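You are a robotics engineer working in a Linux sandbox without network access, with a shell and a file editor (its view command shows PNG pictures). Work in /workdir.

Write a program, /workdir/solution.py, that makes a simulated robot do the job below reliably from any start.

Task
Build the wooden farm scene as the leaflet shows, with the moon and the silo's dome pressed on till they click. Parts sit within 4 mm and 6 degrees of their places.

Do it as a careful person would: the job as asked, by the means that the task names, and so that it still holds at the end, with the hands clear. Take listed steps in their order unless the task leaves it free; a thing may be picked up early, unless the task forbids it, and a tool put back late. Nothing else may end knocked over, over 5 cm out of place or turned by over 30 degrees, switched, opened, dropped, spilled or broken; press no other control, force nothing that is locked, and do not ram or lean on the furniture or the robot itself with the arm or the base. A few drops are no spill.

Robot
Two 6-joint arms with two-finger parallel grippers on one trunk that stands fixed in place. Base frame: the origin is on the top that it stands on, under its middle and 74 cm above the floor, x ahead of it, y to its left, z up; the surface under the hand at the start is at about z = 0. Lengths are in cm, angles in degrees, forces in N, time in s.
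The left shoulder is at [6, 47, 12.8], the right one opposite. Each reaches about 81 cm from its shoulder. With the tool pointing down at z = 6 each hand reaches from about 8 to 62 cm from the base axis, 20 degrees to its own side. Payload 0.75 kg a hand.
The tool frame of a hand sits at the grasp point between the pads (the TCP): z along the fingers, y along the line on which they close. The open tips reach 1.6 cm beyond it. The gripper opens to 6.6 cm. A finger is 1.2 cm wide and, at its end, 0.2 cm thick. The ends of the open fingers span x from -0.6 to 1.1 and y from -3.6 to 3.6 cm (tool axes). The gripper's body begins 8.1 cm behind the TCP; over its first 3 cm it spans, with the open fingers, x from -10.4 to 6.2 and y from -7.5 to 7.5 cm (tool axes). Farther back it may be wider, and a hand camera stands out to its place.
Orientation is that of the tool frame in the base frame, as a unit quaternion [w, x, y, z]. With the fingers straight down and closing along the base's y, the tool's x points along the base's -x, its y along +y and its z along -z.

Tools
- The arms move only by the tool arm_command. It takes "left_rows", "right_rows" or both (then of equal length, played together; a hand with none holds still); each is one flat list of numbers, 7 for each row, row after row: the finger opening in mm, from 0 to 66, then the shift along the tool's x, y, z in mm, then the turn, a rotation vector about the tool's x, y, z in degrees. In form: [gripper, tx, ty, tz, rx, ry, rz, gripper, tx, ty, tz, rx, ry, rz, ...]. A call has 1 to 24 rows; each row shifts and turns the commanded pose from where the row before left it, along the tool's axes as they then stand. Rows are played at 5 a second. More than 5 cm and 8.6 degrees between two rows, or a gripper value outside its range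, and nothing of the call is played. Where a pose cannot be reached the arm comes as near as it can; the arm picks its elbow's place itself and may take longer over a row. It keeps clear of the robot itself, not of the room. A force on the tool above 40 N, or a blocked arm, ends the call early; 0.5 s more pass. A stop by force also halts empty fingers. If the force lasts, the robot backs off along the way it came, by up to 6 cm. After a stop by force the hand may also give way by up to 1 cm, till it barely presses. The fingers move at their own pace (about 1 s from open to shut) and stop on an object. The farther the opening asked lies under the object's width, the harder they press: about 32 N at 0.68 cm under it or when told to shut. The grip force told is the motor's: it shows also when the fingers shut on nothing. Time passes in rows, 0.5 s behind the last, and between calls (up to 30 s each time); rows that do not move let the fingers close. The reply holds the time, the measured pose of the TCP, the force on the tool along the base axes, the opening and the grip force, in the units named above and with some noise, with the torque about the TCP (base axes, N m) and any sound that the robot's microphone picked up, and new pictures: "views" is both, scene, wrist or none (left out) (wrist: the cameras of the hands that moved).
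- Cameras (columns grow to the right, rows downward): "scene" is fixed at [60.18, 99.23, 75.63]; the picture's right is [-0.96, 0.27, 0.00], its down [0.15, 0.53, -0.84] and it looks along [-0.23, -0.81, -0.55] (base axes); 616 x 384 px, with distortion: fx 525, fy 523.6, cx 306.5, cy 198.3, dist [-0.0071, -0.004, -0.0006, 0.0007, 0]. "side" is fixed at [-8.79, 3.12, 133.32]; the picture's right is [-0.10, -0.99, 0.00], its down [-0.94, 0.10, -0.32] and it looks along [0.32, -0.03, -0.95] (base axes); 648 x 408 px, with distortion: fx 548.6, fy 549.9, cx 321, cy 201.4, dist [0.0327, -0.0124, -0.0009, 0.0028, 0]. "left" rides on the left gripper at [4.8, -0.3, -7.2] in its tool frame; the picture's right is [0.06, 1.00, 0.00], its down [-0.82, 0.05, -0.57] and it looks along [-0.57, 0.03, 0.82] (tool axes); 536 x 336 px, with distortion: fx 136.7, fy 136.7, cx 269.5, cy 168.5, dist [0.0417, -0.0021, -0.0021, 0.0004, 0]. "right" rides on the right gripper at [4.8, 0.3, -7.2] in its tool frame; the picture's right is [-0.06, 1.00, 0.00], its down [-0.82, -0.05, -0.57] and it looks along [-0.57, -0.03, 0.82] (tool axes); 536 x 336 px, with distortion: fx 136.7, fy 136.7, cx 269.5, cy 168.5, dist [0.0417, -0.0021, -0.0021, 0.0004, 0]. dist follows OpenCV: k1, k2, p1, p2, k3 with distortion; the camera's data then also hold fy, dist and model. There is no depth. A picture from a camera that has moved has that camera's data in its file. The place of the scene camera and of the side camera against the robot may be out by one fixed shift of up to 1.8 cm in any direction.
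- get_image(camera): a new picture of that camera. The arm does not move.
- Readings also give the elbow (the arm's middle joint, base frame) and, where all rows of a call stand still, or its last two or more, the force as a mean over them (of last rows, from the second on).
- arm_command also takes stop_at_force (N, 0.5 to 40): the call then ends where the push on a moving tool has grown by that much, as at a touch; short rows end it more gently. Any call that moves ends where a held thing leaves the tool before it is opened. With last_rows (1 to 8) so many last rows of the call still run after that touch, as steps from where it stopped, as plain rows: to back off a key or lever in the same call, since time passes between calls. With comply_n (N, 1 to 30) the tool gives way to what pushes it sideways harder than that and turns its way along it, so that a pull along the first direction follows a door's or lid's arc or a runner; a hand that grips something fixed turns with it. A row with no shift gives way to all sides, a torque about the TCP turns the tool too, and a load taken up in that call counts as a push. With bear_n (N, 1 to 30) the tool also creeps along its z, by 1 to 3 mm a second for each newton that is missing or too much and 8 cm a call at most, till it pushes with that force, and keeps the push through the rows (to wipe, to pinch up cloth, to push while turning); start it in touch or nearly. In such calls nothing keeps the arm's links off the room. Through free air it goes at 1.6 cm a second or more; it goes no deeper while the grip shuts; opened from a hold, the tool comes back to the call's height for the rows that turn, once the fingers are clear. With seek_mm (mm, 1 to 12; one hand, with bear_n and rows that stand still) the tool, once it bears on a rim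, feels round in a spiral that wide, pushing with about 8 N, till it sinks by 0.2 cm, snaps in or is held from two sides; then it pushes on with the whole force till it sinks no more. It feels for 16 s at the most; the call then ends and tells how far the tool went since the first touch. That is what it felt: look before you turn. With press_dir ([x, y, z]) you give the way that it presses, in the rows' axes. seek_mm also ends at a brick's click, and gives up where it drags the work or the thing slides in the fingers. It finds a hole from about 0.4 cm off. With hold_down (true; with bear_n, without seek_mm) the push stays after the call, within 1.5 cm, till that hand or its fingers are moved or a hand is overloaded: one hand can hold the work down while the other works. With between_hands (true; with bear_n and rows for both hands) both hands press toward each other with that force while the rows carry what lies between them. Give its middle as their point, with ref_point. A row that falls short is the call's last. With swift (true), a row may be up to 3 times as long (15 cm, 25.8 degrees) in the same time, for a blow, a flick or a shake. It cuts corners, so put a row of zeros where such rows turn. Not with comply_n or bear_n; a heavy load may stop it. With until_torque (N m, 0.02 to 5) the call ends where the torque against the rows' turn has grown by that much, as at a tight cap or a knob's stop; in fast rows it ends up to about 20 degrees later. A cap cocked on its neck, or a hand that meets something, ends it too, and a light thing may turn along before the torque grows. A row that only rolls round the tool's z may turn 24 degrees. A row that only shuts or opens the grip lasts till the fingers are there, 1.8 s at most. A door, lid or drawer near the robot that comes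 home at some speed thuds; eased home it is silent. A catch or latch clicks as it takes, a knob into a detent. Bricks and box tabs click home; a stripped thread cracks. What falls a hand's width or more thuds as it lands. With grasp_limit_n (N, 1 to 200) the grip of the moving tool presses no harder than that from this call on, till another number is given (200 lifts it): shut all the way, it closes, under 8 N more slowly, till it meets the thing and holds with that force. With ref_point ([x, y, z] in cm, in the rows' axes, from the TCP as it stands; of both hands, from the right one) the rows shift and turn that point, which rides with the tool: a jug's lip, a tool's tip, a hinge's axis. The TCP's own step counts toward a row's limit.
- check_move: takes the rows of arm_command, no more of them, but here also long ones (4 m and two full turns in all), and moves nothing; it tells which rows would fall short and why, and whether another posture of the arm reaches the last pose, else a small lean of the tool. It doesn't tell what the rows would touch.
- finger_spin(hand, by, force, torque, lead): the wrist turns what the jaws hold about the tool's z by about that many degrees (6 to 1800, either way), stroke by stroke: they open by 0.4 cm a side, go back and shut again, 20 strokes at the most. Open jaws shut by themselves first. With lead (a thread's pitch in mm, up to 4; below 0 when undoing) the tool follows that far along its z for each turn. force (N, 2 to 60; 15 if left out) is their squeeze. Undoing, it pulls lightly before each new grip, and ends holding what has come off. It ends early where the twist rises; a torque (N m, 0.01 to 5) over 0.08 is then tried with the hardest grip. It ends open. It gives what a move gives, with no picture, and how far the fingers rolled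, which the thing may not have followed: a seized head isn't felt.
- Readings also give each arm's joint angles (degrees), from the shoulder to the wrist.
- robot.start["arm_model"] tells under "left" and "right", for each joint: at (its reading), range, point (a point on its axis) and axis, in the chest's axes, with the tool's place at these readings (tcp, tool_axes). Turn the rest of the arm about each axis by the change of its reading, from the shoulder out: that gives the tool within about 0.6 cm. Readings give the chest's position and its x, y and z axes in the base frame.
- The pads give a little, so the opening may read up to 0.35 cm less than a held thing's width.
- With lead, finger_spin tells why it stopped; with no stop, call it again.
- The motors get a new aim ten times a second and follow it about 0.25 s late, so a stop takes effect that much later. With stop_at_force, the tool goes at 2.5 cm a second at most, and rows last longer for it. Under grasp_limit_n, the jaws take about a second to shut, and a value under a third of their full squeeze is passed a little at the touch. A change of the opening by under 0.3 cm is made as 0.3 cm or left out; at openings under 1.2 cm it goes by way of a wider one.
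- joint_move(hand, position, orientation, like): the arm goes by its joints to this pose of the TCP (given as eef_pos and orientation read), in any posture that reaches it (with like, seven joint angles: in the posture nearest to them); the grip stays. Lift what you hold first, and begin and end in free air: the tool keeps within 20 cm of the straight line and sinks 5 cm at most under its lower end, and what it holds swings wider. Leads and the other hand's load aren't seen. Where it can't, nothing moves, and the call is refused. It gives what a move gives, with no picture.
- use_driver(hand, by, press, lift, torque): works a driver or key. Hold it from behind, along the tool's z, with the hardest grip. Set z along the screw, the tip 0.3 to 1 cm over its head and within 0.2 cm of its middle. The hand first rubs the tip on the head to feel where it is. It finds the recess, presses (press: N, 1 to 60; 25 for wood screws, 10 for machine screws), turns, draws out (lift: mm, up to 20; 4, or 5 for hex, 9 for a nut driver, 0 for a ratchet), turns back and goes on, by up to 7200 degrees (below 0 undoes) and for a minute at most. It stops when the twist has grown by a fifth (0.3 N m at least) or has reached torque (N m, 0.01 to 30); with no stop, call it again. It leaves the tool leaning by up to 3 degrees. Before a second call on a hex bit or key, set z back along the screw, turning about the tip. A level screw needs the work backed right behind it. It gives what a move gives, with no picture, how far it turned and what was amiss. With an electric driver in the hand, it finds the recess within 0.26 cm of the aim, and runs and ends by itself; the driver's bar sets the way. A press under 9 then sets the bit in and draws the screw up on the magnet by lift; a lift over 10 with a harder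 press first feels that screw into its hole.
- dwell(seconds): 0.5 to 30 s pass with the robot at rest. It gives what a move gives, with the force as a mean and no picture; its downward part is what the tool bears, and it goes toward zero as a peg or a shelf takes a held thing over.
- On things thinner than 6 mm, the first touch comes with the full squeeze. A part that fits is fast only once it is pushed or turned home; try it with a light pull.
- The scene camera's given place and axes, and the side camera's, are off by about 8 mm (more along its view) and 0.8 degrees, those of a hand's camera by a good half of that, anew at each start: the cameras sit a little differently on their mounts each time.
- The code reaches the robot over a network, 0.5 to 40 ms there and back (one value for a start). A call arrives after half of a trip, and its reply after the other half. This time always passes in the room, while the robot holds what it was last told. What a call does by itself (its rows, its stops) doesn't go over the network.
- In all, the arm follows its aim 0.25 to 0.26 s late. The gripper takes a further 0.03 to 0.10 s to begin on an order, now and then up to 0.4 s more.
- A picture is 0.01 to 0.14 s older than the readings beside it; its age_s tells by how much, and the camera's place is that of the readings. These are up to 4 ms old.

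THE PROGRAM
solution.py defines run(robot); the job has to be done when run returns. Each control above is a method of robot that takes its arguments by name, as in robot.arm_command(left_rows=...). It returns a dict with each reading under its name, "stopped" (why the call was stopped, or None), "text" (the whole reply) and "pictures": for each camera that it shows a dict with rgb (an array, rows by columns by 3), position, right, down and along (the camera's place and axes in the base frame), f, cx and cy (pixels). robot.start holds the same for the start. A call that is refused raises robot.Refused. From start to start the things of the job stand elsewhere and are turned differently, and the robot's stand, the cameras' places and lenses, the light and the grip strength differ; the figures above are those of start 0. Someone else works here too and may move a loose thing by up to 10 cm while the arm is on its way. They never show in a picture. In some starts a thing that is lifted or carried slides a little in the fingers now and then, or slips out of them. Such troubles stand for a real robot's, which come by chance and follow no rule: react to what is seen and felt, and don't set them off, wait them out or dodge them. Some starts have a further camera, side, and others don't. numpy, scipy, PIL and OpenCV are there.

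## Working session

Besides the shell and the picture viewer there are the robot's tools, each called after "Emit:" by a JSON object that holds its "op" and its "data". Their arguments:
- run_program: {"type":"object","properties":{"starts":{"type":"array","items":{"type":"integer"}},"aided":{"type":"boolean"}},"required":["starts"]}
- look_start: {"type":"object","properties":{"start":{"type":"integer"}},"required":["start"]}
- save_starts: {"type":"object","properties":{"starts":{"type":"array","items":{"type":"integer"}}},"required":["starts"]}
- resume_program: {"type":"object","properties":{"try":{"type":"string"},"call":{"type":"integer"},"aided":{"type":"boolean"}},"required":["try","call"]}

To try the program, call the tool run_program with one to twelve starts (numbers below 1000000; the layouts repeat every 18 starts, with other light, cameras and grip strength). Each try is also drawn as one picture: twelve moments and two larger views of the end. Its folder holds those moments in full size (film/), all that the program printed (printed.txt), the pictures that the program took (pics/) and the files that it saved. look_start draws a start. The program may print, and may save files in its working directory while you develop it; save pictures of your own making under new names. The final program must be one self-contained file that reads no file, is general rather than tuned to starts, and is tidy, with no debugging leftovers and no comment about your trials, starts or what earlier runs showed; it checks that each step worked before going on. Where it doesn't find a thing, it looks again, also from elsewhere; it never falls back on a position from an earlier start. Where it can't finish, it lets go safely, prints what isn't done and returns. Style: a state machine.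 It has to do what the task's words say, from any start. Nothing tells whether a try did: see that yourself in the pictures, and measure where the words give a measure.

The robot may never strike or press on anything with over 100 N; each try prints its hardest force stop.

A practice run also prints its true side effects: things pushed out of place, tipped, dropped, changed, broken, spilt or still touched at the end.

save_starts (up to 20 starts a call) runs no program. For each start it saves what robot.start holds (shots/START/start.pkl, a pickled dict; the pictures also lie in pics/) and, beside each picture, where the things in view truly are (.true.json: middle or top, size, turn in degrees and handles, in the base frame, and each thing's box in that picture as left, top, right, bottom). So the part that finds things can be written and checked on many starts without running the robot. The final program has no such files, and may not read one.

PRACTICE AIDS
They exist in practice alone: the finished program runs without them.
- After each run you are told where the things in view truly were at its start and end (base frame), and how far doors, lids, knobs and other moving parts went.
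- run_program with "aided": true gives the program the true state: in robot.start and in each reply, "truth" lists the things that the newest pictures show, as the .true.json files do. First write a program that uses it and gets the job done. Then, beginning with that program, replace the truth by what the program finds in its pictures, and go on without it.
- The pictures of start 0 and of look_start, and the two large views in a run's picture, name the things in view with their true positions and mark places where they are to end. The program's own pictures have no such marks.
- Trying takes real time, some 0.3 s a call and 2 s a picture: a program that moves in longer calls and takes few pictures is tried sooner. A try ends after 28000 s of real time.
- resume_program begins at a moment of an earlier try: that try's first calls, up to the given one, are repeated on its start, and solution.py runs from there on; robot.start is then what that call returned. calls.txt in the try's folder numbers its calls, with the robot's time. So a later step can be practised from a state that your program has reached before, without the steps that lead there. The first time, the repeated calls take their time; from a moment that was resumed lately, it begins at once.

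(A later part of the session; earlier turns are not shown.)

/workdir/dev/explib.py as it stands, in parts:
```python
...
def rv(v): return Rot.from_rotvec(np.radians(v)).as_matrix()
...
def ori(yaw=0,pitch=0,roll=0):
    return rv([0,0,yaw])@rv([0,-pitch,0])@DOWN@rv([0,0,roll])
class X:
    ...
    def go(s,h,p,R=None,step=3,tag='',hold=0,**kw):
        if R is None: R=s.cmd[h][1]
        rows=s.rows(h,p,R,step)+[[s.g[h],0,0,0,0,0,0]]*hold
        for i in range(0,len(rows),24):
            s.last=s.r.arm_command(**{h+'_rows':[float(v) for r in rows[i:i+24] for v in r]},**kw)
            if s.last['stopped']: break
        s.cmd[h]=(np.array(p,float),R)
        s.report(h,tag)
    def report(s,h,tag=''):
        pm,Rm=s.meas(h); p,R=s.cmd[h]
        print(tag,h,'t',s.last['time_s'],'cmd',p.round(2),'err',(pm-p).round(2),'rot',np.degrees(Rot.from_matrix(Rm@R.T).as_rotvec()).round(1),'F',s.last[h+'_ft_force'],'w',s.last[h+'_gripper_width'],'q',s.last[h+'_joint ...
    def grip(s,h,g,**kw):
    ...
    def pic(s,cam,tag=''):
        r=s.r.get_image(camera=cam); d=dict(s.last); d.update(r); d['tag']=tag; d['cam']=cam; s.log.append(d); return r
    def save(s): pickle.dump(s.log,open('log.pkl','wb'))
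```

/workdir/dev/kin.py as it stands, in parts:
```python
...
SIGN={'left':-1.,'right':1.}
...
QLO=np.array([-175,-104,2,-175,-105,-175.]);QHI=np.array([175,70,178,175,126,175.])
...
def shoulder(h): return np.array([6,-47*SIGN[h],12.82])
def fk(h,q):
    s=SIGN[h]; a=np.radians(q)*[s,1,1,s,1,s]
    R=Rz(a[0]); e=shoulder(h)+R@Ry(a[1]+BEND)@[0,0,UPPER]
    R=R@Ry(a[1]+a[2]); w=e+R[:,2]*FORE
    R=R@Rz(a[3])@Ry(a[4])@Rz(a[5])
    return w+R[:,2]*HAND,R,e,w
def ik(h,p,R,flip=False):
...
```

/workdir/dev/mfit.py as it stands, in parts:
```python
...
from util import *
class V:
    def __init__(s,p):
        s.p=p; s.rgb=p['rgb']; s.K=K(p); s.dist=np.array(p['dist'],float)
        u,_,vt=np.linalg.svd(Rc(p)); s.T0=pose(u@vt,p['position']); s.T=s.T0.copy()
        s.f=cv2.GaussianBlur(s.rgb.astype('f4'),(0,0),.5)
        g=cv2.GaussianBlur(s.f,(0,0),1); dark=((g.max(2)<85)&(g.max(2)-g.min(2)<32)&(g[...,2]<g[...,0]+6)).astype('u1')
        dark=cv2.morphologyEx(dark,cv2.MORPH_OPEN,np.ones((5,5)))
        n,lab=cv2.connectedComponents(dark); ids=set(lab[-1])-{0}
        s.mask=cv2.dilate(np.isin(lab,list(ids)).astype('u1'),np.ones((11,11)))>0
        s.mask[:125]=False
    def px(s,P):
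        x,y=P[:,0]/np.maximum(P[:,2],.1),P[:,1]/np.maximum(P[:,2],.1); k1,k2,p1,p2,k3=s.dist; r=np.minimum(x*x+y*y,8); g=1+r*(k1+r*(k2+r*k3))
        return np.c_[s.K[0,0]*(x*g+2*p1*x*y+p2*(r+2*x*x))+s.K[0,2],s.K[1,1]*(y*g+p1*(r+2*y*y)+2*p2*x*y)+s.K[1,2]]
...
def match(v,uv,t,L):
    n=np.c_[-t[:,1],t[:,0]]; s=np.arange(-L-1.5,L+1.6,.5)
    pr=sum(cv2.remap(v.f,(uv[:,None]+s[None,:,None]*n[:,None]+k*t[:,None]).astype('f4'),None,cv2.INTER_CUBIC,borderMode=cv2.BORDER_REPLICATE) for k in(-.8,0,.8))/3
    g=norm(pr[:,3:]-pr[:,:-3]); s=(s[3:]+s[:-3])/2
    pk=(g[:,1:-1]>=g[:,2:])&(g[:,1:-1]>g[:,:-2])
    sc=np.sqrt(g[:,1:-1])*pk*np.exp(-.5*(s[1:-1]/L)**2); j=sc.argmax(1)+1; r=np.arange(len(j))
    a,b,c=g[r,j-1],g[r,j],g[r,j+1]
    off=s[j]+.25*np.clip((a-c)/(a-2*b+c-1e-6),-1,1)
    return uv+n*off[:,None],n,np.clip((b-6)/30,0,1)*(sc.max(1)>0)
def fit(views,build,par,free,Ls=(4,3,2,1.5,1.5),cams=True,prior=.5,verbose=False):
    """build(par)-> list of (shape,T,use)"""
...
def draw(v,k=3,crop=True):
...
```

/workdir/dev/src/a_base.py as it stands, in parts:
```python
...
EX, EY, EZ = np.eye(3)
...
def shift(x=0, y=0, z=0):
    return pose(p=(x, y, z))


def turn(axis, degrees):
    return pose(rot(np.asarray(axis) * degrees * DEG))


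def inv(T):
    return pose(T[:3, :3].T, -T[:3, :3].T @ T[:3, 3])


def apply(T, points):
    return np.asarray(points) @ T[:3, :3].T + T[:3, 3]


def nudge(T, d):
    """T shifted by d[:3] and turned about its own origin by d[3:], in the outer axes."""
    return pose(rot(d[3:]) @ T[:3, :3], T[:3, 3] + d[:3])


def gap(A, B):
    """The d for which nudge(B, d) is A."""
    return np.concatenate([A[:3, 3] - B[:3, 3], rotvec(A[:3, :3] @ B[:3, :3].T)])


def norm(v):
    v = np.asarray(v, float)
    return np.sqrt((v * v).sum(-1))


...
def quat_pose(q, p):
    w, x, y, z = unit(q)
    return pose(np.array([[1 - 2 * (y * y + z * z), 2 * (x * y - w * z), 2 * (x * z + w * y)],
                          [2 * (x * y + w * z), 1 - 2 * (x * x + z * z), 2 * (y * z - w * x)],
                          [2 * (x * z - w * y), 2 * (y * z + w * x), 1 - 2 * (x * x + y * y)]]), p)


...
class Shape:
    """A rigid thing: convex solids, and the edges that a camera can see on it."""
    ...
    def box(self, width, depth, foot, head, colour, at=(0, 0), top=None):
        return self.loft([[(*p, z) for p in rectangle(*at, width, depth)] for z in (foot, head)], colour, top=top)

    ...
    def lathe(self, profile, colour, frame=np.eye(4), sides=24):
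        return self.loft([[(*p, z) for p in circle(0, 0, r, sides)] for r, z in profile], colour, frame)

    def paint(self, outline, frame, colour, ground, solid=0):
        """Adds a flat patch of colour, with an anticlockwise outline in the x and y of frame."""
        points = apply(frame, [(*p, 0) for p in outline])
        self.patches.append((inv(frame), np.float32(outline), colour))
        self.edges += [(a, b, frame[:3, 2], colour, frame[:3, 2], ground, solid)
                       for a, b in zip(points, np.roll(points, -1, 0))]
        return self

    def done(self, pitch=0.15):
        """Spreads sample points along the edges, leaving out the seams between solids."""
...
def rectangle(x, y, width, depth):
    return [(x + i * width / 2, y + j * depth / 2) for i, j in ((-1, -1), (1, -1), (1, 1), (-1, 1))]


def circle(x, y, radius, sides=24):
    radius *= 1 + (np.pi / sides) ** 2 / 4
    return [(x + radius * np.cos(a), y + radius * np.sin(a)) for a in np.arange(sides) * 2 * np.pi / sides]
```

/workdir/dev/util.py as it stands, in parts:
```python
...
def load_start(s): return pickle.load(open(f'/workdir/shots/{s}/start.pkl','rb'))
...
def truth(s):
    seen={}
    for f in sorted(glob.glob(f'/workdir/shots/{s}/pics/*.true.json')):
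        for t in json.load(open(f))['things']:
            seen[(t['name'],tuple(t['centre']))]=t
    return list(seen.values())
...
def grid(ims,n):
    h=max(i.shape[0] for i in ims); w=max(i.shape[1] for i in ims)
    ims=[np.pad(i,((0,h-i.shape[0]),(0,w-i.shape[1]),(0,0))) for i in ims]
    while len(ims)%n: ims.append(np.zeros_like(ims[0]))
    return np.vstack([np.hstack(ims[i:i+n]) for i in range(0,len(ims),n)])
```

View /tmp/a.png

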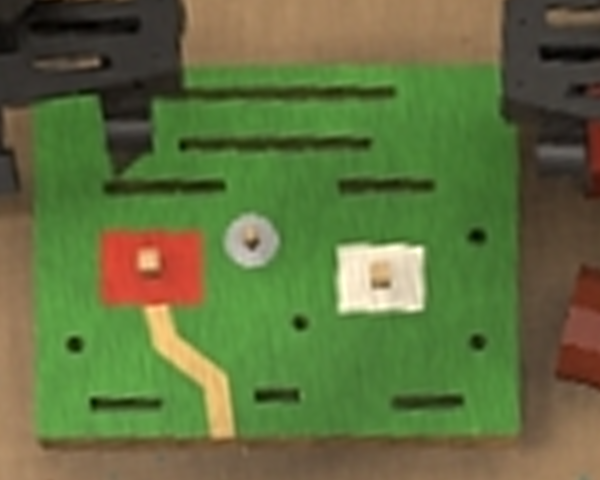

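```bash
cd /workdir/dev; cat > m1.py <<'EOF'
from mfit import *
PP=dict(H=2.7,sw=.68,hr=.4,sky_x=0,sky_y=7.85,sky_l=11.8,wide_x=0,wide_y=5.3,wide_l=9.5,green_x=-5.6,green_y=3.2,green_l=5.9,pl_x=5.45,pl_y=3.2,pl_l=4.7,f1_x=-7.5,f1_y=-7.5,f1_l=3.5,f2_x=7.5,f2_y=-7.5,f2_l=3.5,cow_x=0,cow_y=-7.2,cow_l=2.2,
 barn_x=-6.2,barn_y=-.8,barn_w=5,barn_d=3.6,house_x=5.2,house_y=-1.35,house_w=4.2,house_d=3.2,silo_x=-1.3,silo_y=.55,silo_r=1.3,h0x=9.9,h0y=.75,h1x=10,h1y=-4.5,h2x=-10,h2y=-4.6,h3x=1.15,h3y=-3.5,pw=1.0,ph=.95,pr=.35)
for i,(a,b) in enumerate([(144,305),(153,355),(204,388),(210,437),(235,437),(227,372),(173,340),(166,305)]): PP[f'p{i}x']=(a-277)/20.15; PP[f'p{i}y']=(251-b)/20.15
def plinth(p):
    s=Shape().box(24,18.4,-p['H'],0,'wood',top='grass'); F=np.eye(4)
    for n in 'sky wide green pl f1 f2 cow'.split(): s.paint(rectangle(p[n+'_x'],p[n+'_y'],p[n+'_l'],p['sw']),F,'dark','grass')
    for n in ('barn','house'):
        s.paint(rectangle(p[n+'_x'],p[n+'_y'],p[n+'_w'],p[n+'_d']),F,'red','grass'); s.box(p['pw'],p['pw'],0,p['ph'],'wood',(p[n+'_x'],p[n+'_y']))
    s.paint(circle(p['silo_x'],p['silo_y'],p['silo_r']),F,'grey','grass'); s.lathe([(p['pr'],0),(p['pr'],.85),(p['pr']-.1,.95)],'wood',shift(p['silo_x'],p['silo_y']))
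    for i in range(4): s.paint(circle(p[f'h{i}x'],p[f'h{i}y'],p['hr'],12),F,'dark','grass')
    s.paint([(p[f'p{i}x'],p[f'p{i}y']) for i in range(8)],F,'sand','grass')
    return s.done()
def coarse(v,sh,T):
    g=np.mgrid[-14:14:.6,-11:11:.6].reshape(2,-1).T; e=(np.abs(g)<[12,9.2]).all(1)
    for _,o,c in sh.patches: e&=np.array([cv2.pointPolygonTest(o,tuple(q),False)<0 for q in g])
    W=apply(T,np.c_[g,0*g[:,0]]); G=cv2.GaussianBlur(np.where(v.f[...,1]>v.f[...,0]*1.15,1.,-1.)*~v.mask,(0,0),2); G=np.pad(G,1); e=e*2-1.
    def sc(T): 
        uv=np.clip(v.px(apply(inv(T),W))+1.5,0,[537,337]).astype(int); return (G[uv[:,1],uv[:,0]]*e).sum()-.7*np.abs(G[uv[:,1],uv[:,0]]).sum()
    rng=np.random.default_rng(0); m=np.zeros(6); C=np.diag([1,1,.7,.05,.05,.05])**2
    for it in range(14):
        D=rng.multivariate_normal(m,C,70); S=np.array([sc(nudge(v.T0,d)) for d in D]); E=D[np.argsort(-S)[:10]]; C=.5*C+.5*(E-m).T@(E-m)/10; m=E.mean(0)
    v.T=nudge(v.T0,m)
def tpose(t,dz=None):
    return shift(t['centre'][0],t['centre'][1],t['foot_top_z'][0] if dz is None else dz)@turn(EZ,t['yaw'])
if __name__=='__main__':
    L=pickle.load(open('/workdir/runs/003_start0/log.pkl','rb'))[:8]+[pickle.load(open('/workdir/runs/003_start3/log.pkl','rb'))[i] for i in (0,3,6)]
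    vs=[]; sh=plinth(PP)
    items=[(l['pictures'][l['cam']],l['truth'][0]) for l in L]+[(load_start(s)['pictures'][c],[t for t in truth(s) if 'plinth' in t['name']][0]) for s,c in [(1,'right'),(3,'right'),(15,'right'),(17,'right'),(9,'left'),(15,'left'),(14,'left')]]
    for p,t in items:
        v=V(p); v.T0=inv(tpose(t,3.35))@v.T0; coarse(v,sh,np.eye(4)); _,q=fit([v],lambda p:[(sh,np.eye(4),1)],{},[],Ls=(8,6,4,3,2)); print(round(q,2),(gap(v.T,v.T0)*[1,1,1,57,57,57]).round(1)); vs.append(v)
    P,_=fit(vs,lambda p:[(plinth(p),np.eye(4),1)],PP,[k for k in PP if k not in('p0y','p7y','p3y','p4y')],verbose=True)
    pickle.dump(P,open('plinth.pkl','wb'))
    save('/tmp/a.png',grid([draw(vs[i],2) for i in (0,4,6,9)],2))
EOF
time python3 m1.py
```

```text
0.79 [-0.2 -0.5 -0.9  3.5  3.5 -5.4]
0.72 [-0.3 -0.3 -0.9  3.5  3.6 -7.4]
0.73 [-0.2 -0.4 -1.   3.6  3.4 -5.2]
0.8 [-0.2 -0.6 -0.9  4.   3.8 -6.3]
0.81 [-0.2 -0.6 -1.1  3.6  3.8 -4.7]
0.76 [ 0.2  0.2 -0.7  5.7  4.1 -6.9]
0.81 [ 0.2  0.3 -0.6  5.5  4.7 -5.7]
0.78 [ 0.4  0.  -0.9  5.3  2.7 -7.6]
0.76 [-0.   0.9 -0.3 -2.1  1.1 -0.7]
0.79 [-0.9  0.1  0.4 -1.5  1.4 -1.8]
0.77 [-0.9  0.2  0.4 -1.3  1.7 -1.8]
0.86 [ 0.6 -0.2  1.2 -2.3  0.8  1.1]
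0.8 [-0.1  0.9 -0.1 -2.2  1.2 -0.9]
0.9 [ 0.6  0.2 -0.3 -2.5  4.9  2.4]
0.82 [ 0.3 -0.2  0.2  4.3  0.  -4. ]
0.76 [-0.2  0.2 -0.4  1.2  1.3 -3.7]
0.79 [ 0.1  0.4  0.6  1.7  3.  -0.6]
0.81 [-0.9  0.1  0.8 -2.9  1.5 -2.2]
n 12708 med 0.119 inl 0.96
H=2.762(12) sw=0.634(2) hr=0.414(3) sky_x=0.002(14) sky_y=7.803(4) sky_l=12.044(26) wide_x=0.005(10) wide_y=5.297(4) wide_l=9.645(18) green_x=-5.497(8) green_y=3.194(4) green_l=6.030(14) pl_x=5.509(9) pl_y=3.192(5) pl_l=4.834(17) f1_x=-7.496(12) f1_y=-7.609(5) f1_l=3.642(22) f2_x=7.498(8) f2_y=-7.610(3) f2_l=3.637(14) cow_x=-0.004(8) cow_y=-7.215(4) cow_l=2.240(12) barn_x=-6.193(4) barn_y=-0.817(4) barn_w=5.065(5) barn_d=3.646(4) house_x=5.222(5) house_y=-1.408(4) house_w=4.246(6) house_d=3.273(5) silo_x=-1.191(6) silo_y=0.492(4) silo_r=1.311(2) h0x=10.013(10) h0y=0.590(9) h1x=10.003(10) h1y=-4.609(9) h2x=-10.004(9) h2y=-4.619(9) h3x=1.206(8) h3y=-3.614(7) pw=0.973(4) ph=1.085(5) pr=0.396(4) p0x=-6.616(8) p1x=-5.992(12) p1y=-4.890(13) p2x=-3.551(10) p2y=-6.842(10) p3x=-3.312(16) p4x=-2.083(12) p5x=-2.402(10) p5y=-6.230(10) p6x=-4.939(10) p6y=-4.195(11) p7x=-5.368(8)
real	0m8.302s
user	0m8.661s
sys	0m0.351s
```

View /tmp/a.png

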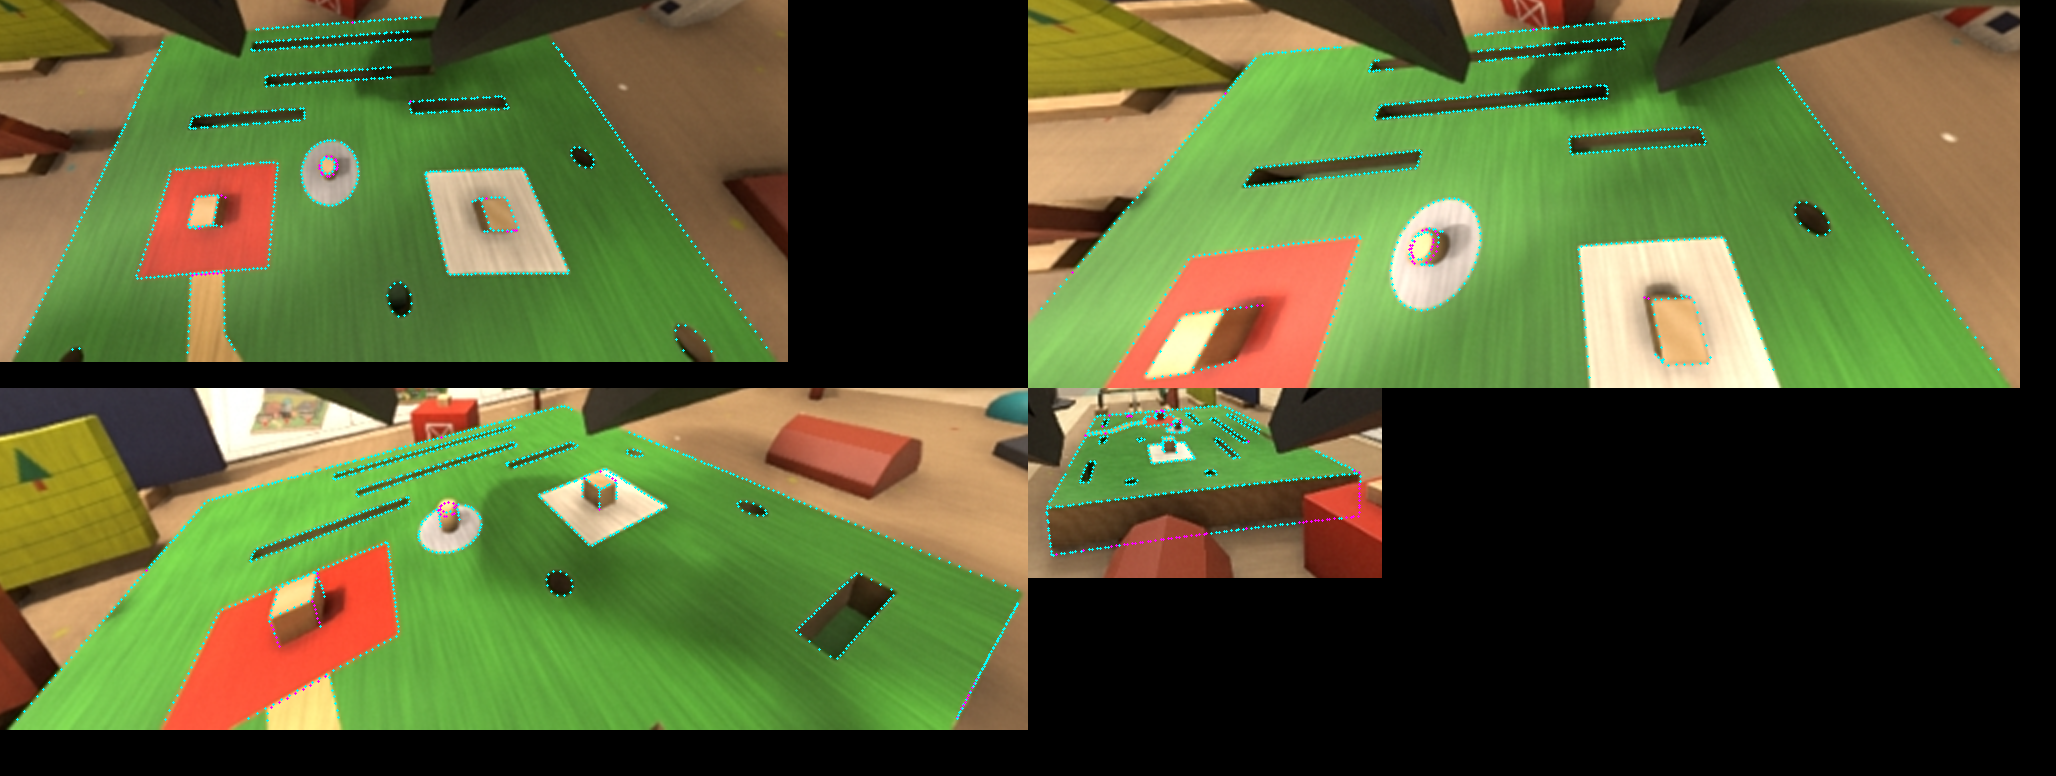

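```bash
cd /workdir/dev; sed -i 's/s.f=cv2.GaussianBlur(s.rgb.astype(.f4.),(0,0),.5)/s.f=cv2.GaussianBlur(s.rgb.astype("f4"),(0,0),.5); s.lin=cv2.GaussianBlur((s.rgb.astype("f4")\/255)**GAM[0],(0,0),.5)/; s/^class V:/GAM=[2.2]\nclass V:/; s/pr=sum(cv2.remap(v.f,/pr=sum(cv2.remap(v.lin,/' mfit.py
python3 - <<'EOF'
s=open('/workdir/dev/mfit.py').read()
s=s.replace("sc=np.sqrt(g[:,1:-1])*pk","ps=255*np.clip(pr,0,1)**(1/GAM[0]); gs=norm(ps[:,3:]-ps[:,:-3]); sc=np.sqrt(gs[:,1:-1])*pk").replace("np.clip((b-6)/30,0,1)","np.clip((gs[r,j]-6)/30,0,1)")
open('/workdir/dev/mfit.py','w').write(s)
s=open('/workdir/dev/m1.py').read()
s=s.replace("if __name__=='__main__':","if __name__=='__main__':\n    GAM[0]=float(sys.argv[1])")
open('/workdir/dev/m1.py','w').write(s)
EOF
for g in 1.6 2.8 2.2; do python3 m1.py $g | tail -2 | tr ' ' '\n' | grep -E "^(0\.|H|sw|hr|barn_[wd]|house_[wd]|silo_r|pw|ph|pr|f1_[yl]|sky_l)" | tr '\n' ' '; echo; done
cat > e3.py <<'EOF'
def run(robot):
    x=X(robot); rng=np.random.default_rng(int(robot.start['left_eef_pos'][0]*100))
    P=np.array(robot.start['truth'][0]['centre']); x.fr=[]
    def ok(h,p,R):
        q=ik(h,p,R); return not(q is None or (q<QLO+5).any() or (q>QHI-5).any() or q[2]<22 or q[4]<25)
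    def path(h,p,R):
        p0,R0=x.cmd[h]; w=Rot.from_matrix(R0.T@R).as_rotvec()
        return all(ok(h,p0+(p-p0)*t,R0@Rot.from_rotvec(w*t).as_matrix()) for t in np.linspace(0.02,1,40))
    try:
      for h,o in (('left','right'),('right','left')):
        x.go(o,[25,-30*SIGN[o],28],ori()); n=0
        while n<22:
            R=rv([rng.uniform(-10,45)*SIGN[h],rng.uniform(-35,15),0])@ori(rng.uniform(-120,120)+40*SIGN[h])
            p=P+[rng.uniform(-9,6),rng.uniform(-10,4),rng.uniform(11,19)]
            c=p+R@[4.8,0,-7.2]; d=R.T@(P-c)
            if abs(d[0]/d[2]+.1)>.25 or not path(h,p,R): continue
            x.go(h,p,R,hold=1); x.pic(h,'cal'); x.log[-1]['cmd']=x.cmd[h]; n+=1
        p=np.array([P[0]-5,P[1]-7*SIGN[h],14.]); R=rv([15*SIGN[h],0,0])@ori(30*SIGN[h])
        x.go(h,p,R,hold=1); q=ik(h,p,R)
        for j in range(6):
            for d in (2,1,0,-.2,-.4,-.6,-1,-2,-1,0,.2,.4,.6,1,0):
                qq=q.copy(); qq[j]+=d; pp,RR,_,_=fk(h,qq); x.go(h,pp,RR); x.log.append(dict(x.last,tag='fr',cam=h,j=j,d=d,qc=qq,pictures=None))
                if d in(1,-1): x.pic(h,'back'); x.log[-1]['cmd']=x.cmd[h]
    finally: x.save()
EOF
cat explib.py kin.py e3.py > ../solution.py; sed -i 's/^        print(tag,h/        if s.last["stopped"]: print(tag,h/' ../solution.py
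```

```text
0.107 0.96 H=2.781(12) sw=0.650(2) hr=0.424(3) sky_l=12.063(24) f1_y=-7.608(5) f1_l=3.662(21) barn_w=5.050(5) barn_d=3.638(4) house_w=4.227(6) house_d=3.255(5) silo_r=1.302(2) pw=0.969(4) ph=1.082(5) pr=0.399(4) 
0.131 0.95 H=2.664(16) sw=0.681(2) hr=0.440(3) sky_l=12.107(23) f1_y=-7.608(5) f1_l=3.697(21) barn_w=5.011(7) barn_d=3.608(4) house_w=4.199(6) house_d=3.226(5) silo_r=1.290(2) pw=0.972(4) ph=1.074(5) pr=0.404(4) 
0.114 0.96 H=2.801(12) sw=0.666(2) hr=0.433(3) sky_l=12.085(23) f1_y=-7.608(5) f1_l=3.683(21) barn_w=5.033(6) barn_d=3.625(4) house_w=4.212(6) house_d=3.240(5) silo_r=1.295(2) pw=0.971(4) ph=1.075(5) pr=0.402(4) 
```

Emit:
{"op": "run_program", "data": {"starts": [0,12], "aided": true}}

```text
start 0: the program ran to its end; ended at 276 s after 320 calls; force stops 0; side effects: none; picture: runs/004_start0/film.png
truly, at the start (base frame, cm): farm plinth middle [30.0, -2.0, 2.5], turned -90.0 degrees; night sky panel middle [46.6, 25.0, 8.4], turned -90.0 degrees; wide hill middle [39.5, 25.0, 5.3], turned -90.0 degrees; dark green hill middle [33.0, 31.5, 3.7], turned -90.0 degrees; ploughed hill middle [33.0, 18.5, 3.4], turned -90.0 degrees; picket fence middle [26.5, 31.0, 2.6], turned -90.0 degrees; picket fence middle [26.5, 20.0, 2.6], turned -90.0 degrees; wooden cow middle [20.0, 25.4, 3.0], turned -90.0 degrees; tall fir middle [46.6, -12.7, 5.0], turned 48.0 degrees; short fir middle [42.6, -41.9, 4.0], turned 111.0 degrees; short fir middle [33.8, -35.8, 4.0], turned 10.0 degrees; autumn tree middle [52.7, -31.8, 1.1], turned 115.0 degrees; wooden barn middle [44.3, -1.8, 2.8], turned -126.0 degrees; barn roof middle [28.0, -22.0, 2.1], turned -90.0 degrees; wooden house middle [41.1, -24.8, 3.0], turned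 -169.0 degrees; house roof middle [22.0, -30.6, 2.1], turned -144.0 degrees
truly, at the end (base frame, cm): farm plinth middle [30.0, -2.0, 2.5], turned -90.0 degrees; night sky panel middle [46.6, 25.0, 8.4], turned -90.0 degrees; wide hill middle [39.5, 25.0, 5.3], turned -90.0 degrees; dark green hill middle [33.0, 31.5, 3.7], turned -90.0 degrees; ploughed hill middle [33.0, 18.5, 3.4], turned -90.0 degrees; picket fence middle [26.5, 31.0, 2.6], turned -90.0 degrees; picket fence middle [26.5, 20.0, 2.6], turned -90.0 degrees; wooden cow middle [20.0, 25.4, 3.0], turned -90.0 degrees; tall fir middle [46.6, -12.7, 5.0], turned 48.0 degrees; short fir middle [42.6, -41.9, 4.0], turned 111.0 degrees; short fir middle [33.8, -35.8, 4.0], turned 10.0 degrees; autumn tree middle [52.7, -31.8, 1.1], turned 115.0 degrees; wooden barn middle [44.3, -1.8, 2.8], turned -126.0 degrees; barn roof middle [28.0, -22.0, 2.1], turned -90.0 degrees; wooden house middle [41.1, -24.8, 3.0], turned -169.0 degrees; house roof middle [22.0, -30.6, 2.1], turned -144.0 degrees

start 12: the program ran to its end; ended at 263 s after 320 calls; force stops 0; side effects: none; picture: runs/004_start12/film.png
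truly, at the start (base frame, cm): farm plinth middle [35.0, -2.0, 2.5], turned -90.0 degrees; night sky panel middle [51.6, 25.0, 8.4], turned -90.0 degrees; wide hill middle [44.5, 25.0, 5.3], turned -90.0 degrees; dark green hill middle [38.0, 31.5, 3.7], turned -90.0 degrees; ploughed hill middle [38.0, 18.5, 3.4], turned -90.0 degrees; picket fence middle [31.5, 31.0, 2.6], turned -90.0 degrees; picket fence middle [31.5, 20.0, 2.6], turned -90.0 degrees; wooden cow middle [25.0, 25.4, 3.0], turned -90.0 degrees; tall fir middle [48.6, 0.7, 5.0], turned 174.0 degrees; short fir middle [55.9, -32.6, 3.4], turned -163.0 degrees; short fir middle [45.8, -29.5, 4.0], turned 87.0 degrees; autumn tree middle [41.8, -24.1, 3.3], turned -9.0 degrees; wooden barn middle [33.8, -22.4, 2.8], turned 162.0 degrees; barn roof middle [32.6, -30.2, 2.1], turned -3.0 degrees; wooden house middle [49.6, -40.8, 3.0], turned 114.0 degrees; house roof middle [18.3, -26.4, 1.8], turned 140.0 degrees
truly, at the end (base frame, cm): farm plinth middle [35.0, -2.0, 2.5], turned -90.0 degrees; night sky panel middle [51.6, 25.0, 8.4], turned -90.0 degrees; wide hill middle [44.5, 25.0, 5.3], turned -90.0 degrees; dark green hill middle [38.0, 31.5, 3.7], turned -90.0 degrees; ploughed hill middle [38.0, 18.5, 3.4], turned -90.0 degrees; picket fence middle [31.5, 31.0, 2.6], turned -90.0 degrees; picket fence middle [31.5, 20.0, 2.6], turned -90.0 degrees; wooden cow middle [25.0, 25.4, 3.0], turned -90.0 degrees; tall fir middle [48.6, 0.7, 5.0], turned 174.0 degrees; short fir middle [55.9, -32.6, 3.4], turned -163.0 degrees; short fir middle [45.8, -29.5, 4.0], turned 87.0 degrees; autumn tree middle [41.8, -24.1, 3.3], turned -9.0 degrees; wooden barn middle [33.8, -22.4, 2.8], turned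 162.0 degrees; barn roof middle [32.6, -30.2, 2.1], turned -3.0 degrees; wooden house middle [49.6, -40.8, 3.0], turned 114.0 degrees; house roof middle [18.3, -26.4, 1.8], turned 140.0 degrees
```

```bash
cd /workdir/dev; cat > k1.py <<'EOF'
from m1 import *; import kin
GAM[0]=2.0
sh=plinth(pickle.load(open('plinth.pkl','rb'))); out={}
for s in (0,12):
    L=pickle.load(open(f'/workdir/runs/004_start{s}/log.pkl','rb'))
    for h in HANDS:
        D=[]
        for l in L:
            if l['cam']!=h or not l['pictures']: continue
            v=V(l['pictures'][h]); Tp=tpose(l['truth'][0],3.2); v.T0=inv(Tp)@v.T0; coarse(v,sh,np.eye(4)); _,q=fit([v],lambda p:[(sh,np.eye(4),1)],{},[],Ls=(8,6,4,3,2,1.5))
            if q>.55: D.append(dict(tag=l['tag'],q=np.delete(l[h+'_joint angles'],2),qc=kin.ik(h,*l['cmd']),T=Tp@v.T,T0=Tp@v.T0,Q=q,eef=quat_pose(l[h+'_orientation'],l[h+'_eef_pos'])))
        out[s,h]=D; print(s,h,len(D))
        if s==0:
          for j in range(6):
            print(j,[(l['d'],round(l[h+'_joint angles'][j+(j>1)]-l['qc'][j],2).item()) for l in L if l['tag']=='fr' and l['cam']==h and l['j']==j])
pickle.dump(out,open('kcal.pkl','wb'))
EOF
python3 k1.py
```

```text
0 left 46
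0 [(2, -0.21), (1, 0.09), (0, 0.09), (-0.2, 0.09), (-0.4, 0.09), (-0.6, 0.09), (-1, 0.09), (-2, -0.01), (-1, -0.31), (0, -0.11), (0.2, -0.21), (0.4, -0.21), (0.6, -0.21), (1, -0.21), (0, 0.09)]
1 [(2, -0.67), (1, 0.43), (0, 0.93), (-0.2, 0.63), (-0.4, 0.83), (-0.6, 0.93), (-1, 0.73), (-2, 0.93), (-1, -0.27), (0, -0.77), (0.2, -0.97), (0.4, -0.67), (0.6, -0.67), (1, -0.77), (0, 0.23)]
2 [(2, 0.02), (1, 0.42), (0, 0.62), (-0.2, 0.52), (-0.4, 0.52), (-0.6, 0.42), (-1, 0.72), (-2, 0.52), (-1, 0.12), (0, -0.08), (0.2, 0.02), (0.4, 0.12), (0.6, 0.22), (1, 0.02), (0, 0.72)]
3 [(2, -0.3), (1, 0.0), (0, 0.0), (-0.2, 0.2), (-0.4, -0.4), (-0.6, -0.2), (-1, 0.2), (-2, -0.2), (-1, -0.5), (0, -0.5), (0.2, -0.5), (0.4, -0.2), (0.6, -0.4), (1, -0.3), (0, 0.1)]
4 [(2, -0.07), (1, 0.13), (0, 0.53), (-0.2, 0.73), (-0.4, 0.53), (-0.6, 0.23), (-1, 0.43), (-2, 0.13), (-1, -0.07), (0, -0.17), (0.2, -0.27), (0.4, -0.47), (0.6, -0.67), (1, -0.07), (0, -0.07)]
5 [(2, -0.23), (1, 0.07), (0, 0.17), (-0.2, 0.37), (-0.4, 0.17), (-0.6, 0.27), (-1, 0.37), (-2, 0.47), (-1, -0.13), (0, -0.33), (0.2, -0.53), (0.4, -0.53), (0.6, -0.53), (1, -0.73), (0, 0.27)]
0 right 46
0 [(2, 0.06), (1, -0.04), (0, 0.26), (-0.2, 0.16), (-0.4, 0.16), (-0.6, 0.06), (-1, 0.16), (-2, 0.16), (-1, 0.06), (0, -0.04), (0.2, 0.06), (0.4, 0.06), (0.6, 0.06), (1, -0.34), (0, 0.26)]
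1 [(2, -0.21), (1, 0.79), (0, 1.09), (-0.2, 1.19), (-0.4, 1.09), (-0.6, 1.09), (-1, 1.09), (-2, 1.19), (-1, 0.09), (0, -0.41), (0.2, -0.21), (0.4, -0.41), (0.6, -0.21), (1, -0.21), (0, 0.79)]
2 [(2, -0.52), (1, 0.18), (0, 0.18), (-0.2, -0.02), (-0.4, -0.12), (-0.6, -0.22), (-1, 0.18), (-2, -0.12), (-1, -1.02), (0, -1.02), (0.2, -0.92), (0.4, -0.92), (0.6, -0.62), (1, -0.92), (0, -0.02)]
3 [(2, -0.28), (1, 0.12), (0, 0.02), (-0.2, 0.12), (-0.4, 0.32), (-0.6, 0.02), (-1, 0.02), (-2, -0.08), (-1, -0.38), (0, -0.28), (0.2, -0.38), (0.4, -0.28), (0.6, -0.18), (1, -0.18), (0, 0.22)]
4 [(2, 0.41), (1, 0.91), (0, 1.01), (-0.2, 0.51), (-0.4, 0.71), (-0.6, 0.91), (-1, 0.91), (-2, 0.91), (-1, 0.51), (0, 0.31), (0.2, 0.11), (0.4, 0.61), (0.6, 0.41), (1, 0.01), (0, 1.01)]
5 [(2, -0.53), (1, -0.13), (0, -0.43), (-0.2, -0.23), (-0.4, -0.53), (-0.6, -0.33), (-1, -0.43), (-2, -0.43), (-1, -0.83), (0, -0.53), (0.2, -0.73), (0.4, -0.83), (0.6, -0.43), (1, -0.43), (0, -0.43)]
12 left 46
12 right 46
```

```bash
cd /workdir/dev; cat > k2.py <<'EOF'
from mfit import *; from kin import *
from scipy.optimize import least_squares
np.set_printoptions(suppress=True,linewidth=200)
out=pickle.load(open('kcal.pkl','rb'))
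def frames(h,q,E=None):
    s=SIGN[h]; T=shift(*shoulder(h)); F=[]
    offs=[(0,0,0),(0,0,0),(5.955,0,30),(0,0,20),(0,0,10),(0,0,10.47)]
    for j,(ax,o) in enumerate(zip([EZ*s,EY,EY,EZ*s,EY,EZ*s],offs)):
        T=T@shift(*o)
        if E is not None: T=T@nudge(np.eye(4),E[j])
        T=T@turn(ax,q[j]); F.append((T,T[:3,:3]@ax))
    return T@shift(0,0,9.505),F
def grav(h,q):
    T,F=frames(h,q); M=[(1,.79,(0.5,0,20)),(2,.32,(0,0,10.5)),(3,.41,(0,0,5)),(4,.115,(0,0,4.7)),(5,.6,(-1.5,0,0))]
    return np.array([sum(np.cross(apply(F[k][0],c)-F[j][0][:3,3],[0,0,-9.81*m])@F[j][1]/100 for k,m,c in M if k>=j) for j in range(6)])
for (s,h),D in out.items():
    Mn=inv(D[0]['eef'])@D[0]['T0']
    for d in D: d['g']=grav(h,d['q']); d['e']=d['qc']-d['q']; d['qq']=ik(h,d['T0'][:3,3]-(d['T0']@inv(Mn))[:3,:3]@Mn[:3,3],(d['T0']@inv(Mn))[:3,:3])
    em=np.mean([d['e'] for d in D],0)
    for name in ('off','off+g','off+g+b','off+g+geo','all'):
        def res(x):
            R=[]
            for d in D:
                q=d['qq']+x[:6]
                if name!='off': q=q+x[18:24]*d['g']
                if name in('off+g+b','all'): q=q-x[24:30]*np.clip((d['e']-em)/[.15,.7,.35,.25,.3,.3],-1,1)
                T=nudge(np.eye(4),x[12:18])@frames(h,q,x[30:].reshape(6,6) if name in('off+g+geo','all') else None)[0]@nudge(Mn,x[6:12])
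                R.append(gap(d['T']@inv(Mn),T@inv(Mn))*[1,1,1,57,57,57])
            res.R=np.array(R)
            return np.r_[(res.R/[.05,.05,.05,.15,.15,.15]).ravel(),x/np.r_[[3]*6,[.3]*3,[.01]*3,[.1]*3,[.002]*3,[1]*12,np.tile([.2]*3+[.01]*3,6)]]
        x=least_squares(res,np.zeros(66),max_nfev=5).x; res(x)
        print(s,h,name,'rms',res.R.std(0).round(3))
        if name in('off+g+b',): print('   off',x[:6].round(2),'mount',(x[6:12]*[1,1,1,57,57,57]).round(2),'base',(x[12:18]*[1,1,1,57,57,57]).round(2),'g',x[18:24].round(2),'b',x[24:30].round(2))
    print((x[30:].reshape(6,6)*[1,1,1,57,57,57]).round(2).tolist())
EOF
time python3 k2.py
```

```text
0 left off rms [0.034 0.036 0.027 0.066 0.084 0.079]
0 left off+g rms [0.035 0.034 0.021 0.065 0.085 0.077]
0 left off+g+b rms [0.035 0.034 0.021 0.064 0.078 0.069]
   off [ 1.27  0.94 -0.19 -4.83  1.32 -4.39] mount [ 0.4  -0.06  0.53 -0.01 -0.18  0.18] base [ 0.07 -0.21 -0.06  0.16 -0.06 -0.11] g [ 0.   -0.04 -0.13  0.01  0.1   0.1 ] b [0.   0.01 0.   0.03 0.02 0.05]
0 left off+g+geo rms [0.026 0.03  0.02  0.062 0.057 0.076]
0 left all rms [0.026 0.03  0.019 0.061 0.054 0.069]
[[0.12, -0.28, -0.02, 0.59, 0.01, -0.05], [-0.05, 0.02, -0.02, 0.03, 0.01, -0.05], [-0.01, 0.02, -0.07, 0.04, 0.01, -0.01], [-0.08, 0.02, 0.04, 0.04, 0.23, 0.16], [0.13, 0.0, 0.04, -0.16, 0.05, 0.16], [0.06, 0.0, 0.11, 0.22, -0.05, 0.16]]
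0 right off rms [0.03  0.032 0.027 0.083 0.085 0.064]
0 right off+g rms [0.03  0.032 0.027 0.078 0.086 0.063]
0 right off+g+b rms [0.03  0.031 0.027 0.077 0.086 0.064]
   off [-1.15 -0.26 -0.58  3.23  1.85 -1.7 ] mount [-0.32  0.38  0.29 -0.17 -0.53 -0.18] base [ 0.13 -0.21  0.08  0.23  0.59  0.11] g [-0.   -0.   -0.03 -0.06 -0.11  0.07] b [-0.    0.02  0.01  0.01  0.01  0.01]
0 right off+g+geo rms [0.027 0.028 0.02  0.076 0.079 0.059]
0 right all rms [0.027 0.027 0.021 0.075 0.08  0.059]
[[0.11, -0.17, -0.04, 0.29, 0.69, -0.03], [-0.02, -0.06, -0.03, -0.05, 0.01, -0.03], [-0.0, -0.06, -0.06, -0.02, -0.03, -0.14], [-0.07, -0.06, -0.02, 0.02, 0.17, 0.1], [0.15, 0.01, -0.02, -0.1, 0.06, 0.1], [0.03, 0.01, 0.05, -0.07, 0.02, -0.06]]
12 left off rms [0.019 0.02  0.024 0.052 0.071 0.034]
12 left off+g rms [0.019 0.02  0.023 0.052 0.069 0.032]
12 left off+g+b rms [0.019 0.019 0.023 0.054 0.07  0.03 ]
   off [ 0.33 -0.06 -0.49 -1.26  0.76  1.27] mount [ 0.17  0.01 -0.34 -0.18  0.33 -0.05] base [ 0.06 -0.07  0.04 -0.05  0.23 -0.08] g [-0.    0.    0.04 -0.12 -0.09 -0.2 ] b [-0.    0.01  0.01 -0.    0.01  0.02]
12 left off+g+geo rms [0.016 0.018 0.022 0.051 0.066 0.029]
12 left all rms [0.016 0.017 0.02  0.053 0.068 0.028]
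[[0.13, -0.07, -0.02, -0.06, 0.26, -0.01], [0.02, -0.04, -0.02, -0.01, -0.0, -0.01], [0.01, -0.04, 0.04, -0.0, 0.0, 0.02], [0.01, -0.04, 0.0, 0.03, -0.02, 0.05], [-0.05, 0.01, 0.0, -0.05, 0.03, 0.05], [0.08, 0.01, -0.11, 0.06, -0.09, -0.04]]
12 right off rms [0.013 0.018 0.017 0.048 0.047 0.041]
12 right off+g rms [0.013 0.018 0.017 0.045 0.046 0.04 ]
12 right off+g+b rms [0.013 0.018 0.016 0.044 0.046 0.04 ]
   off [-0.13 -0.15  0.05  0.2   0.49  2.22] mount [-0.12 -0.08  0.41  0.33 -0.13  0.1 ] base [ 0.07 -0.03 -0.03  0.1   0.13  0.07] g [ 0.    0.01 -0.04 -0.11 -0.04  0.4 ] b [0.   0.01 0.   0.01 0.   0.  ]
12 right off+g+geo rms [0.013 0.017 0.016 0.045 0.043 0.039]
12 right all rms [0.012 0.017 0.015 0.043 0.042 0.038]
[[0.07, -0.03, -0.06, 0.09, 0.19, -0.0], [-0.01, -0.02, -0.06, -0.11, 0.0, -0.0], [0.01, -0.02, 0.04, -0.04, -0.01, -0.04], [-0.01, -0.02, -0.03, -0.04, 0.03, 0.01], [0.05, 0.01, -0.03, -0.03, 0.02, 0.01], [-0.02, 0.01, 0.12, -0.09, 0.05, 0.08]]
real	1m0.224s
user	1m4.647s
sys	0m0.179s
```

```bash
cd /workdir/dev
cat > e4.py <<'EOF'
def run(robot):
    x=X(robot); h='left'
    def rec(tag): x.log.append(dict(x.last,tag=tag,cmd=x.cmd[h]))
    try:
        p=np.array([30,3,16.]); R=rv([-15,0,0])@ori(-90)
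        x.go('right',[25,-30,28],ori())
        q=Rot.from_matrix(R).as_quat()
        x.last=robot.joint_move(hand=h,position=list(p),orientation=[q[3],*q[:3]]); x.cmd[h]=(p,R); print(x.last['text'][:300]); rec('jm')
        for i in range(6): x.go(h,p,R,hold=4); rec('still')
        for rep in range(3):
            x.go(h,p+[0,0,3],R,hold=1); x.go(h,p,R,hold=1)
            for i in range(1,13): x.go(h,p-[0,0,.15*i],R); rec(f'step{rep}')
        for rep in range(8):
            x.go(h,p+[0,0,2],R); x.go(h,p-[0,0,1],R,step=.3); rec('rep')
        for rep in range(8):
            x.go(h,p+[0,0,2],R); x.go(h,p-[0,0,1],R,step=1.5); rec('fast')
        for rep in range(4):
            x.go(h,p+[0,12,12],ori(60)); x.go(h,p+[0,0,2],R); x.go(h,p-[0,0,1],R,step=.3); rec('far')
        for i in range(4): x.last=robot.dwell(seconds=1); rec('dwell')
        for rep in range(4):
            x.go(h,p+[0,0,2],R); x.last=robot.joint_move(hand=h,position=list(p-[0,0,1]),orientation=[q[3],*q[:3]]); x.cmd[h]=(p-[0,0,1],R); rec('jm')
        x.go(h,p+[0,0,10],ori()); x.go(h,[50,-5,26],ori()); print(x.last['text'][:400], x.last['text'][-300:])
        print(robot.check_move(left_rows=[66,0,-200,0,0,0,0])['text'])
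    finally: x.save()
EOF
cat explib.py kin.py e4.py > ../solution.py; sed -i 's/^        print(tag,h/        if s.last["stopped"]: print(tag,h/' ../solution.py
```

```text
(no output)
```

Emit:
{"op": "run_program", "data": {"starts": [0], "aided": true}}

```text
start 0: the program ran to its end; ended at 146 s after 109 calls; force stops 0; side effects: none; picture: runs/005_start0/film.png
truly, at the start (base frame, cm): farm plinth middle [30.0, -2.0, 2.5], turned -90.0 degrees; night sky panel middle [46.6, 25.0, 8.4], turned -90.0 degrees; wide hill middle [39.5, 25.0, 5.3], turned -90.0 degrees; dark green hill middle [33.0, 31.5, 3.7], turned -90.0 degrees; ploughed hill middle [33.0, 18.5, 3.4], turned -90.0 degrees; picket fence middle [26.5, 31.0, 2.6], turned -90.0 degrees; picket fence middle [26.5, 20.0, 2.6], turned -90.0 degrees; wooden cow middle [20.0, 25.4, 3.0], turned -90.0 degrees; tall fir middle [46.6, -12.7, 5.0], turned 48.0 degrees; short fir middle [42.6, -41.9, 4.0], turned 111.0 degrees; short fir middle [33.8, -35.8, 4.0], turned 10.0 degrees; autumn tree middle [52.7, -31.8, 1.1], turned 115.0 degrees; wooden barn middle [44.3, -1.8, 2.8], turned -126.0 degrees; barn roof middle [28.0, -22.0, 2.1], turned -90.0 degrees; wooden house middle [41.1, -24.8, 3.0], turned -169.0 degrees; house roof middle [22.0, -30.6, 2.1], turned -144.0 degrees
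truly, at the end (base frame, cm): farm plinth middle [30.0, -2.0, 2.5], turned -90.0 degrees; night sky panel middle [46.6, 25.0, 8.4], turned -90.0 degrees; wide hill middle [39.5, 25.0, 5.3], turned -90.0 degrees; dark green hill middle [33.0, 31.5, 3.7], turned -90.0 degrees; ploughed hill middle [33.0, 18.5, 3.4], turned -90.0 degrees; picket fence middle [26.5, 31.0, 2.6], turned -90.0 degrees; picket fence middle [26.5, 20.0, 2.6], turned -90.0 degrees; wooden cow middle [20.0, 25.4, 3.0], turned -90.0 degrees; tall fir middle [46.6, -12.7, 5.0], turned 48.0 degrees; short fir middle [42.6, -41.9, 4.0], turned 111.0 degrees; short fir middle [33.8, -35.8, 4.0], turned 10.0 degrees; autumn tree middle [52.7, -31.8, 1.1], turned 115.0 degrees; wooden barn middle [44.3, -1.8, 2.8], turned -126.0 degrees; barn roof middle [28.0, -22.0, 2.1], turned -90.0 degrees; wooden house middle [41.1, -24.8, 3.0], turned -169.0 degrees; house roof middle [22.0, -30.6, 2.1], turned -144.0 degrees
time_s: 3.6
left_eef_pos: [30.09, 3.05, 14.24]
left_orientation: [0.073, 0.699, 0.706, -0.086]
left_ft_force: [7.7, -13.8, 1.0]
left_ft_torque: [0.21, 0.04, -0.01]
left_gripper_width: 6.6
left_grip_force: 0.0
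left_joint angles: [58.3, 22.1, 0.0, 76.8, 7.9, 70.8, -33.1]
left_elbow: [14.82, 32.69, 38.
time_s: 145.9
left_eef_pos: [30.7, 2.64, 25.25]
left_orientation: [-0.004, 0.001, 1.0, 0.009]
left_ft_force: [-3.5, 5.6, -1.9]
left_ft_torque: [-0.23, -0.04, -0.02]
left_gripper_width: 6.6
left_grip_force: 0.1
left_joint angles: [60.9, 44.6, 0.0, 14.9, 0.0, 121.6, 60.8]
left_elbow: [18.3, 24.9, 30.01]
left hand out of reach, approached as far as the arm can: row 1 (row 1: the arm is stretched; sho _gripper_width: 6.6
right_grip_force: 0.0
right_joint angles: [42.0, -18.6, 0.0, 99.5, 0.0, 98.9, 42.1]
right_elbow: [3.1, -49.59, 43.07]
left joints allow a turn about the tool's z of: [230.0, -110.0]
chest position: [0.0, 0.01, 12.82]
chest axes: [[1.0, 0.0, 0.0], [0.0, 1.0, 0.0], [0.0, 0.0, 1.0]]
left hand would fall short: row 1 (row 1: the arm is stretched; short by 19.9 cm and 0.0 degrees; no clear posture reaches the last pose from here)
```

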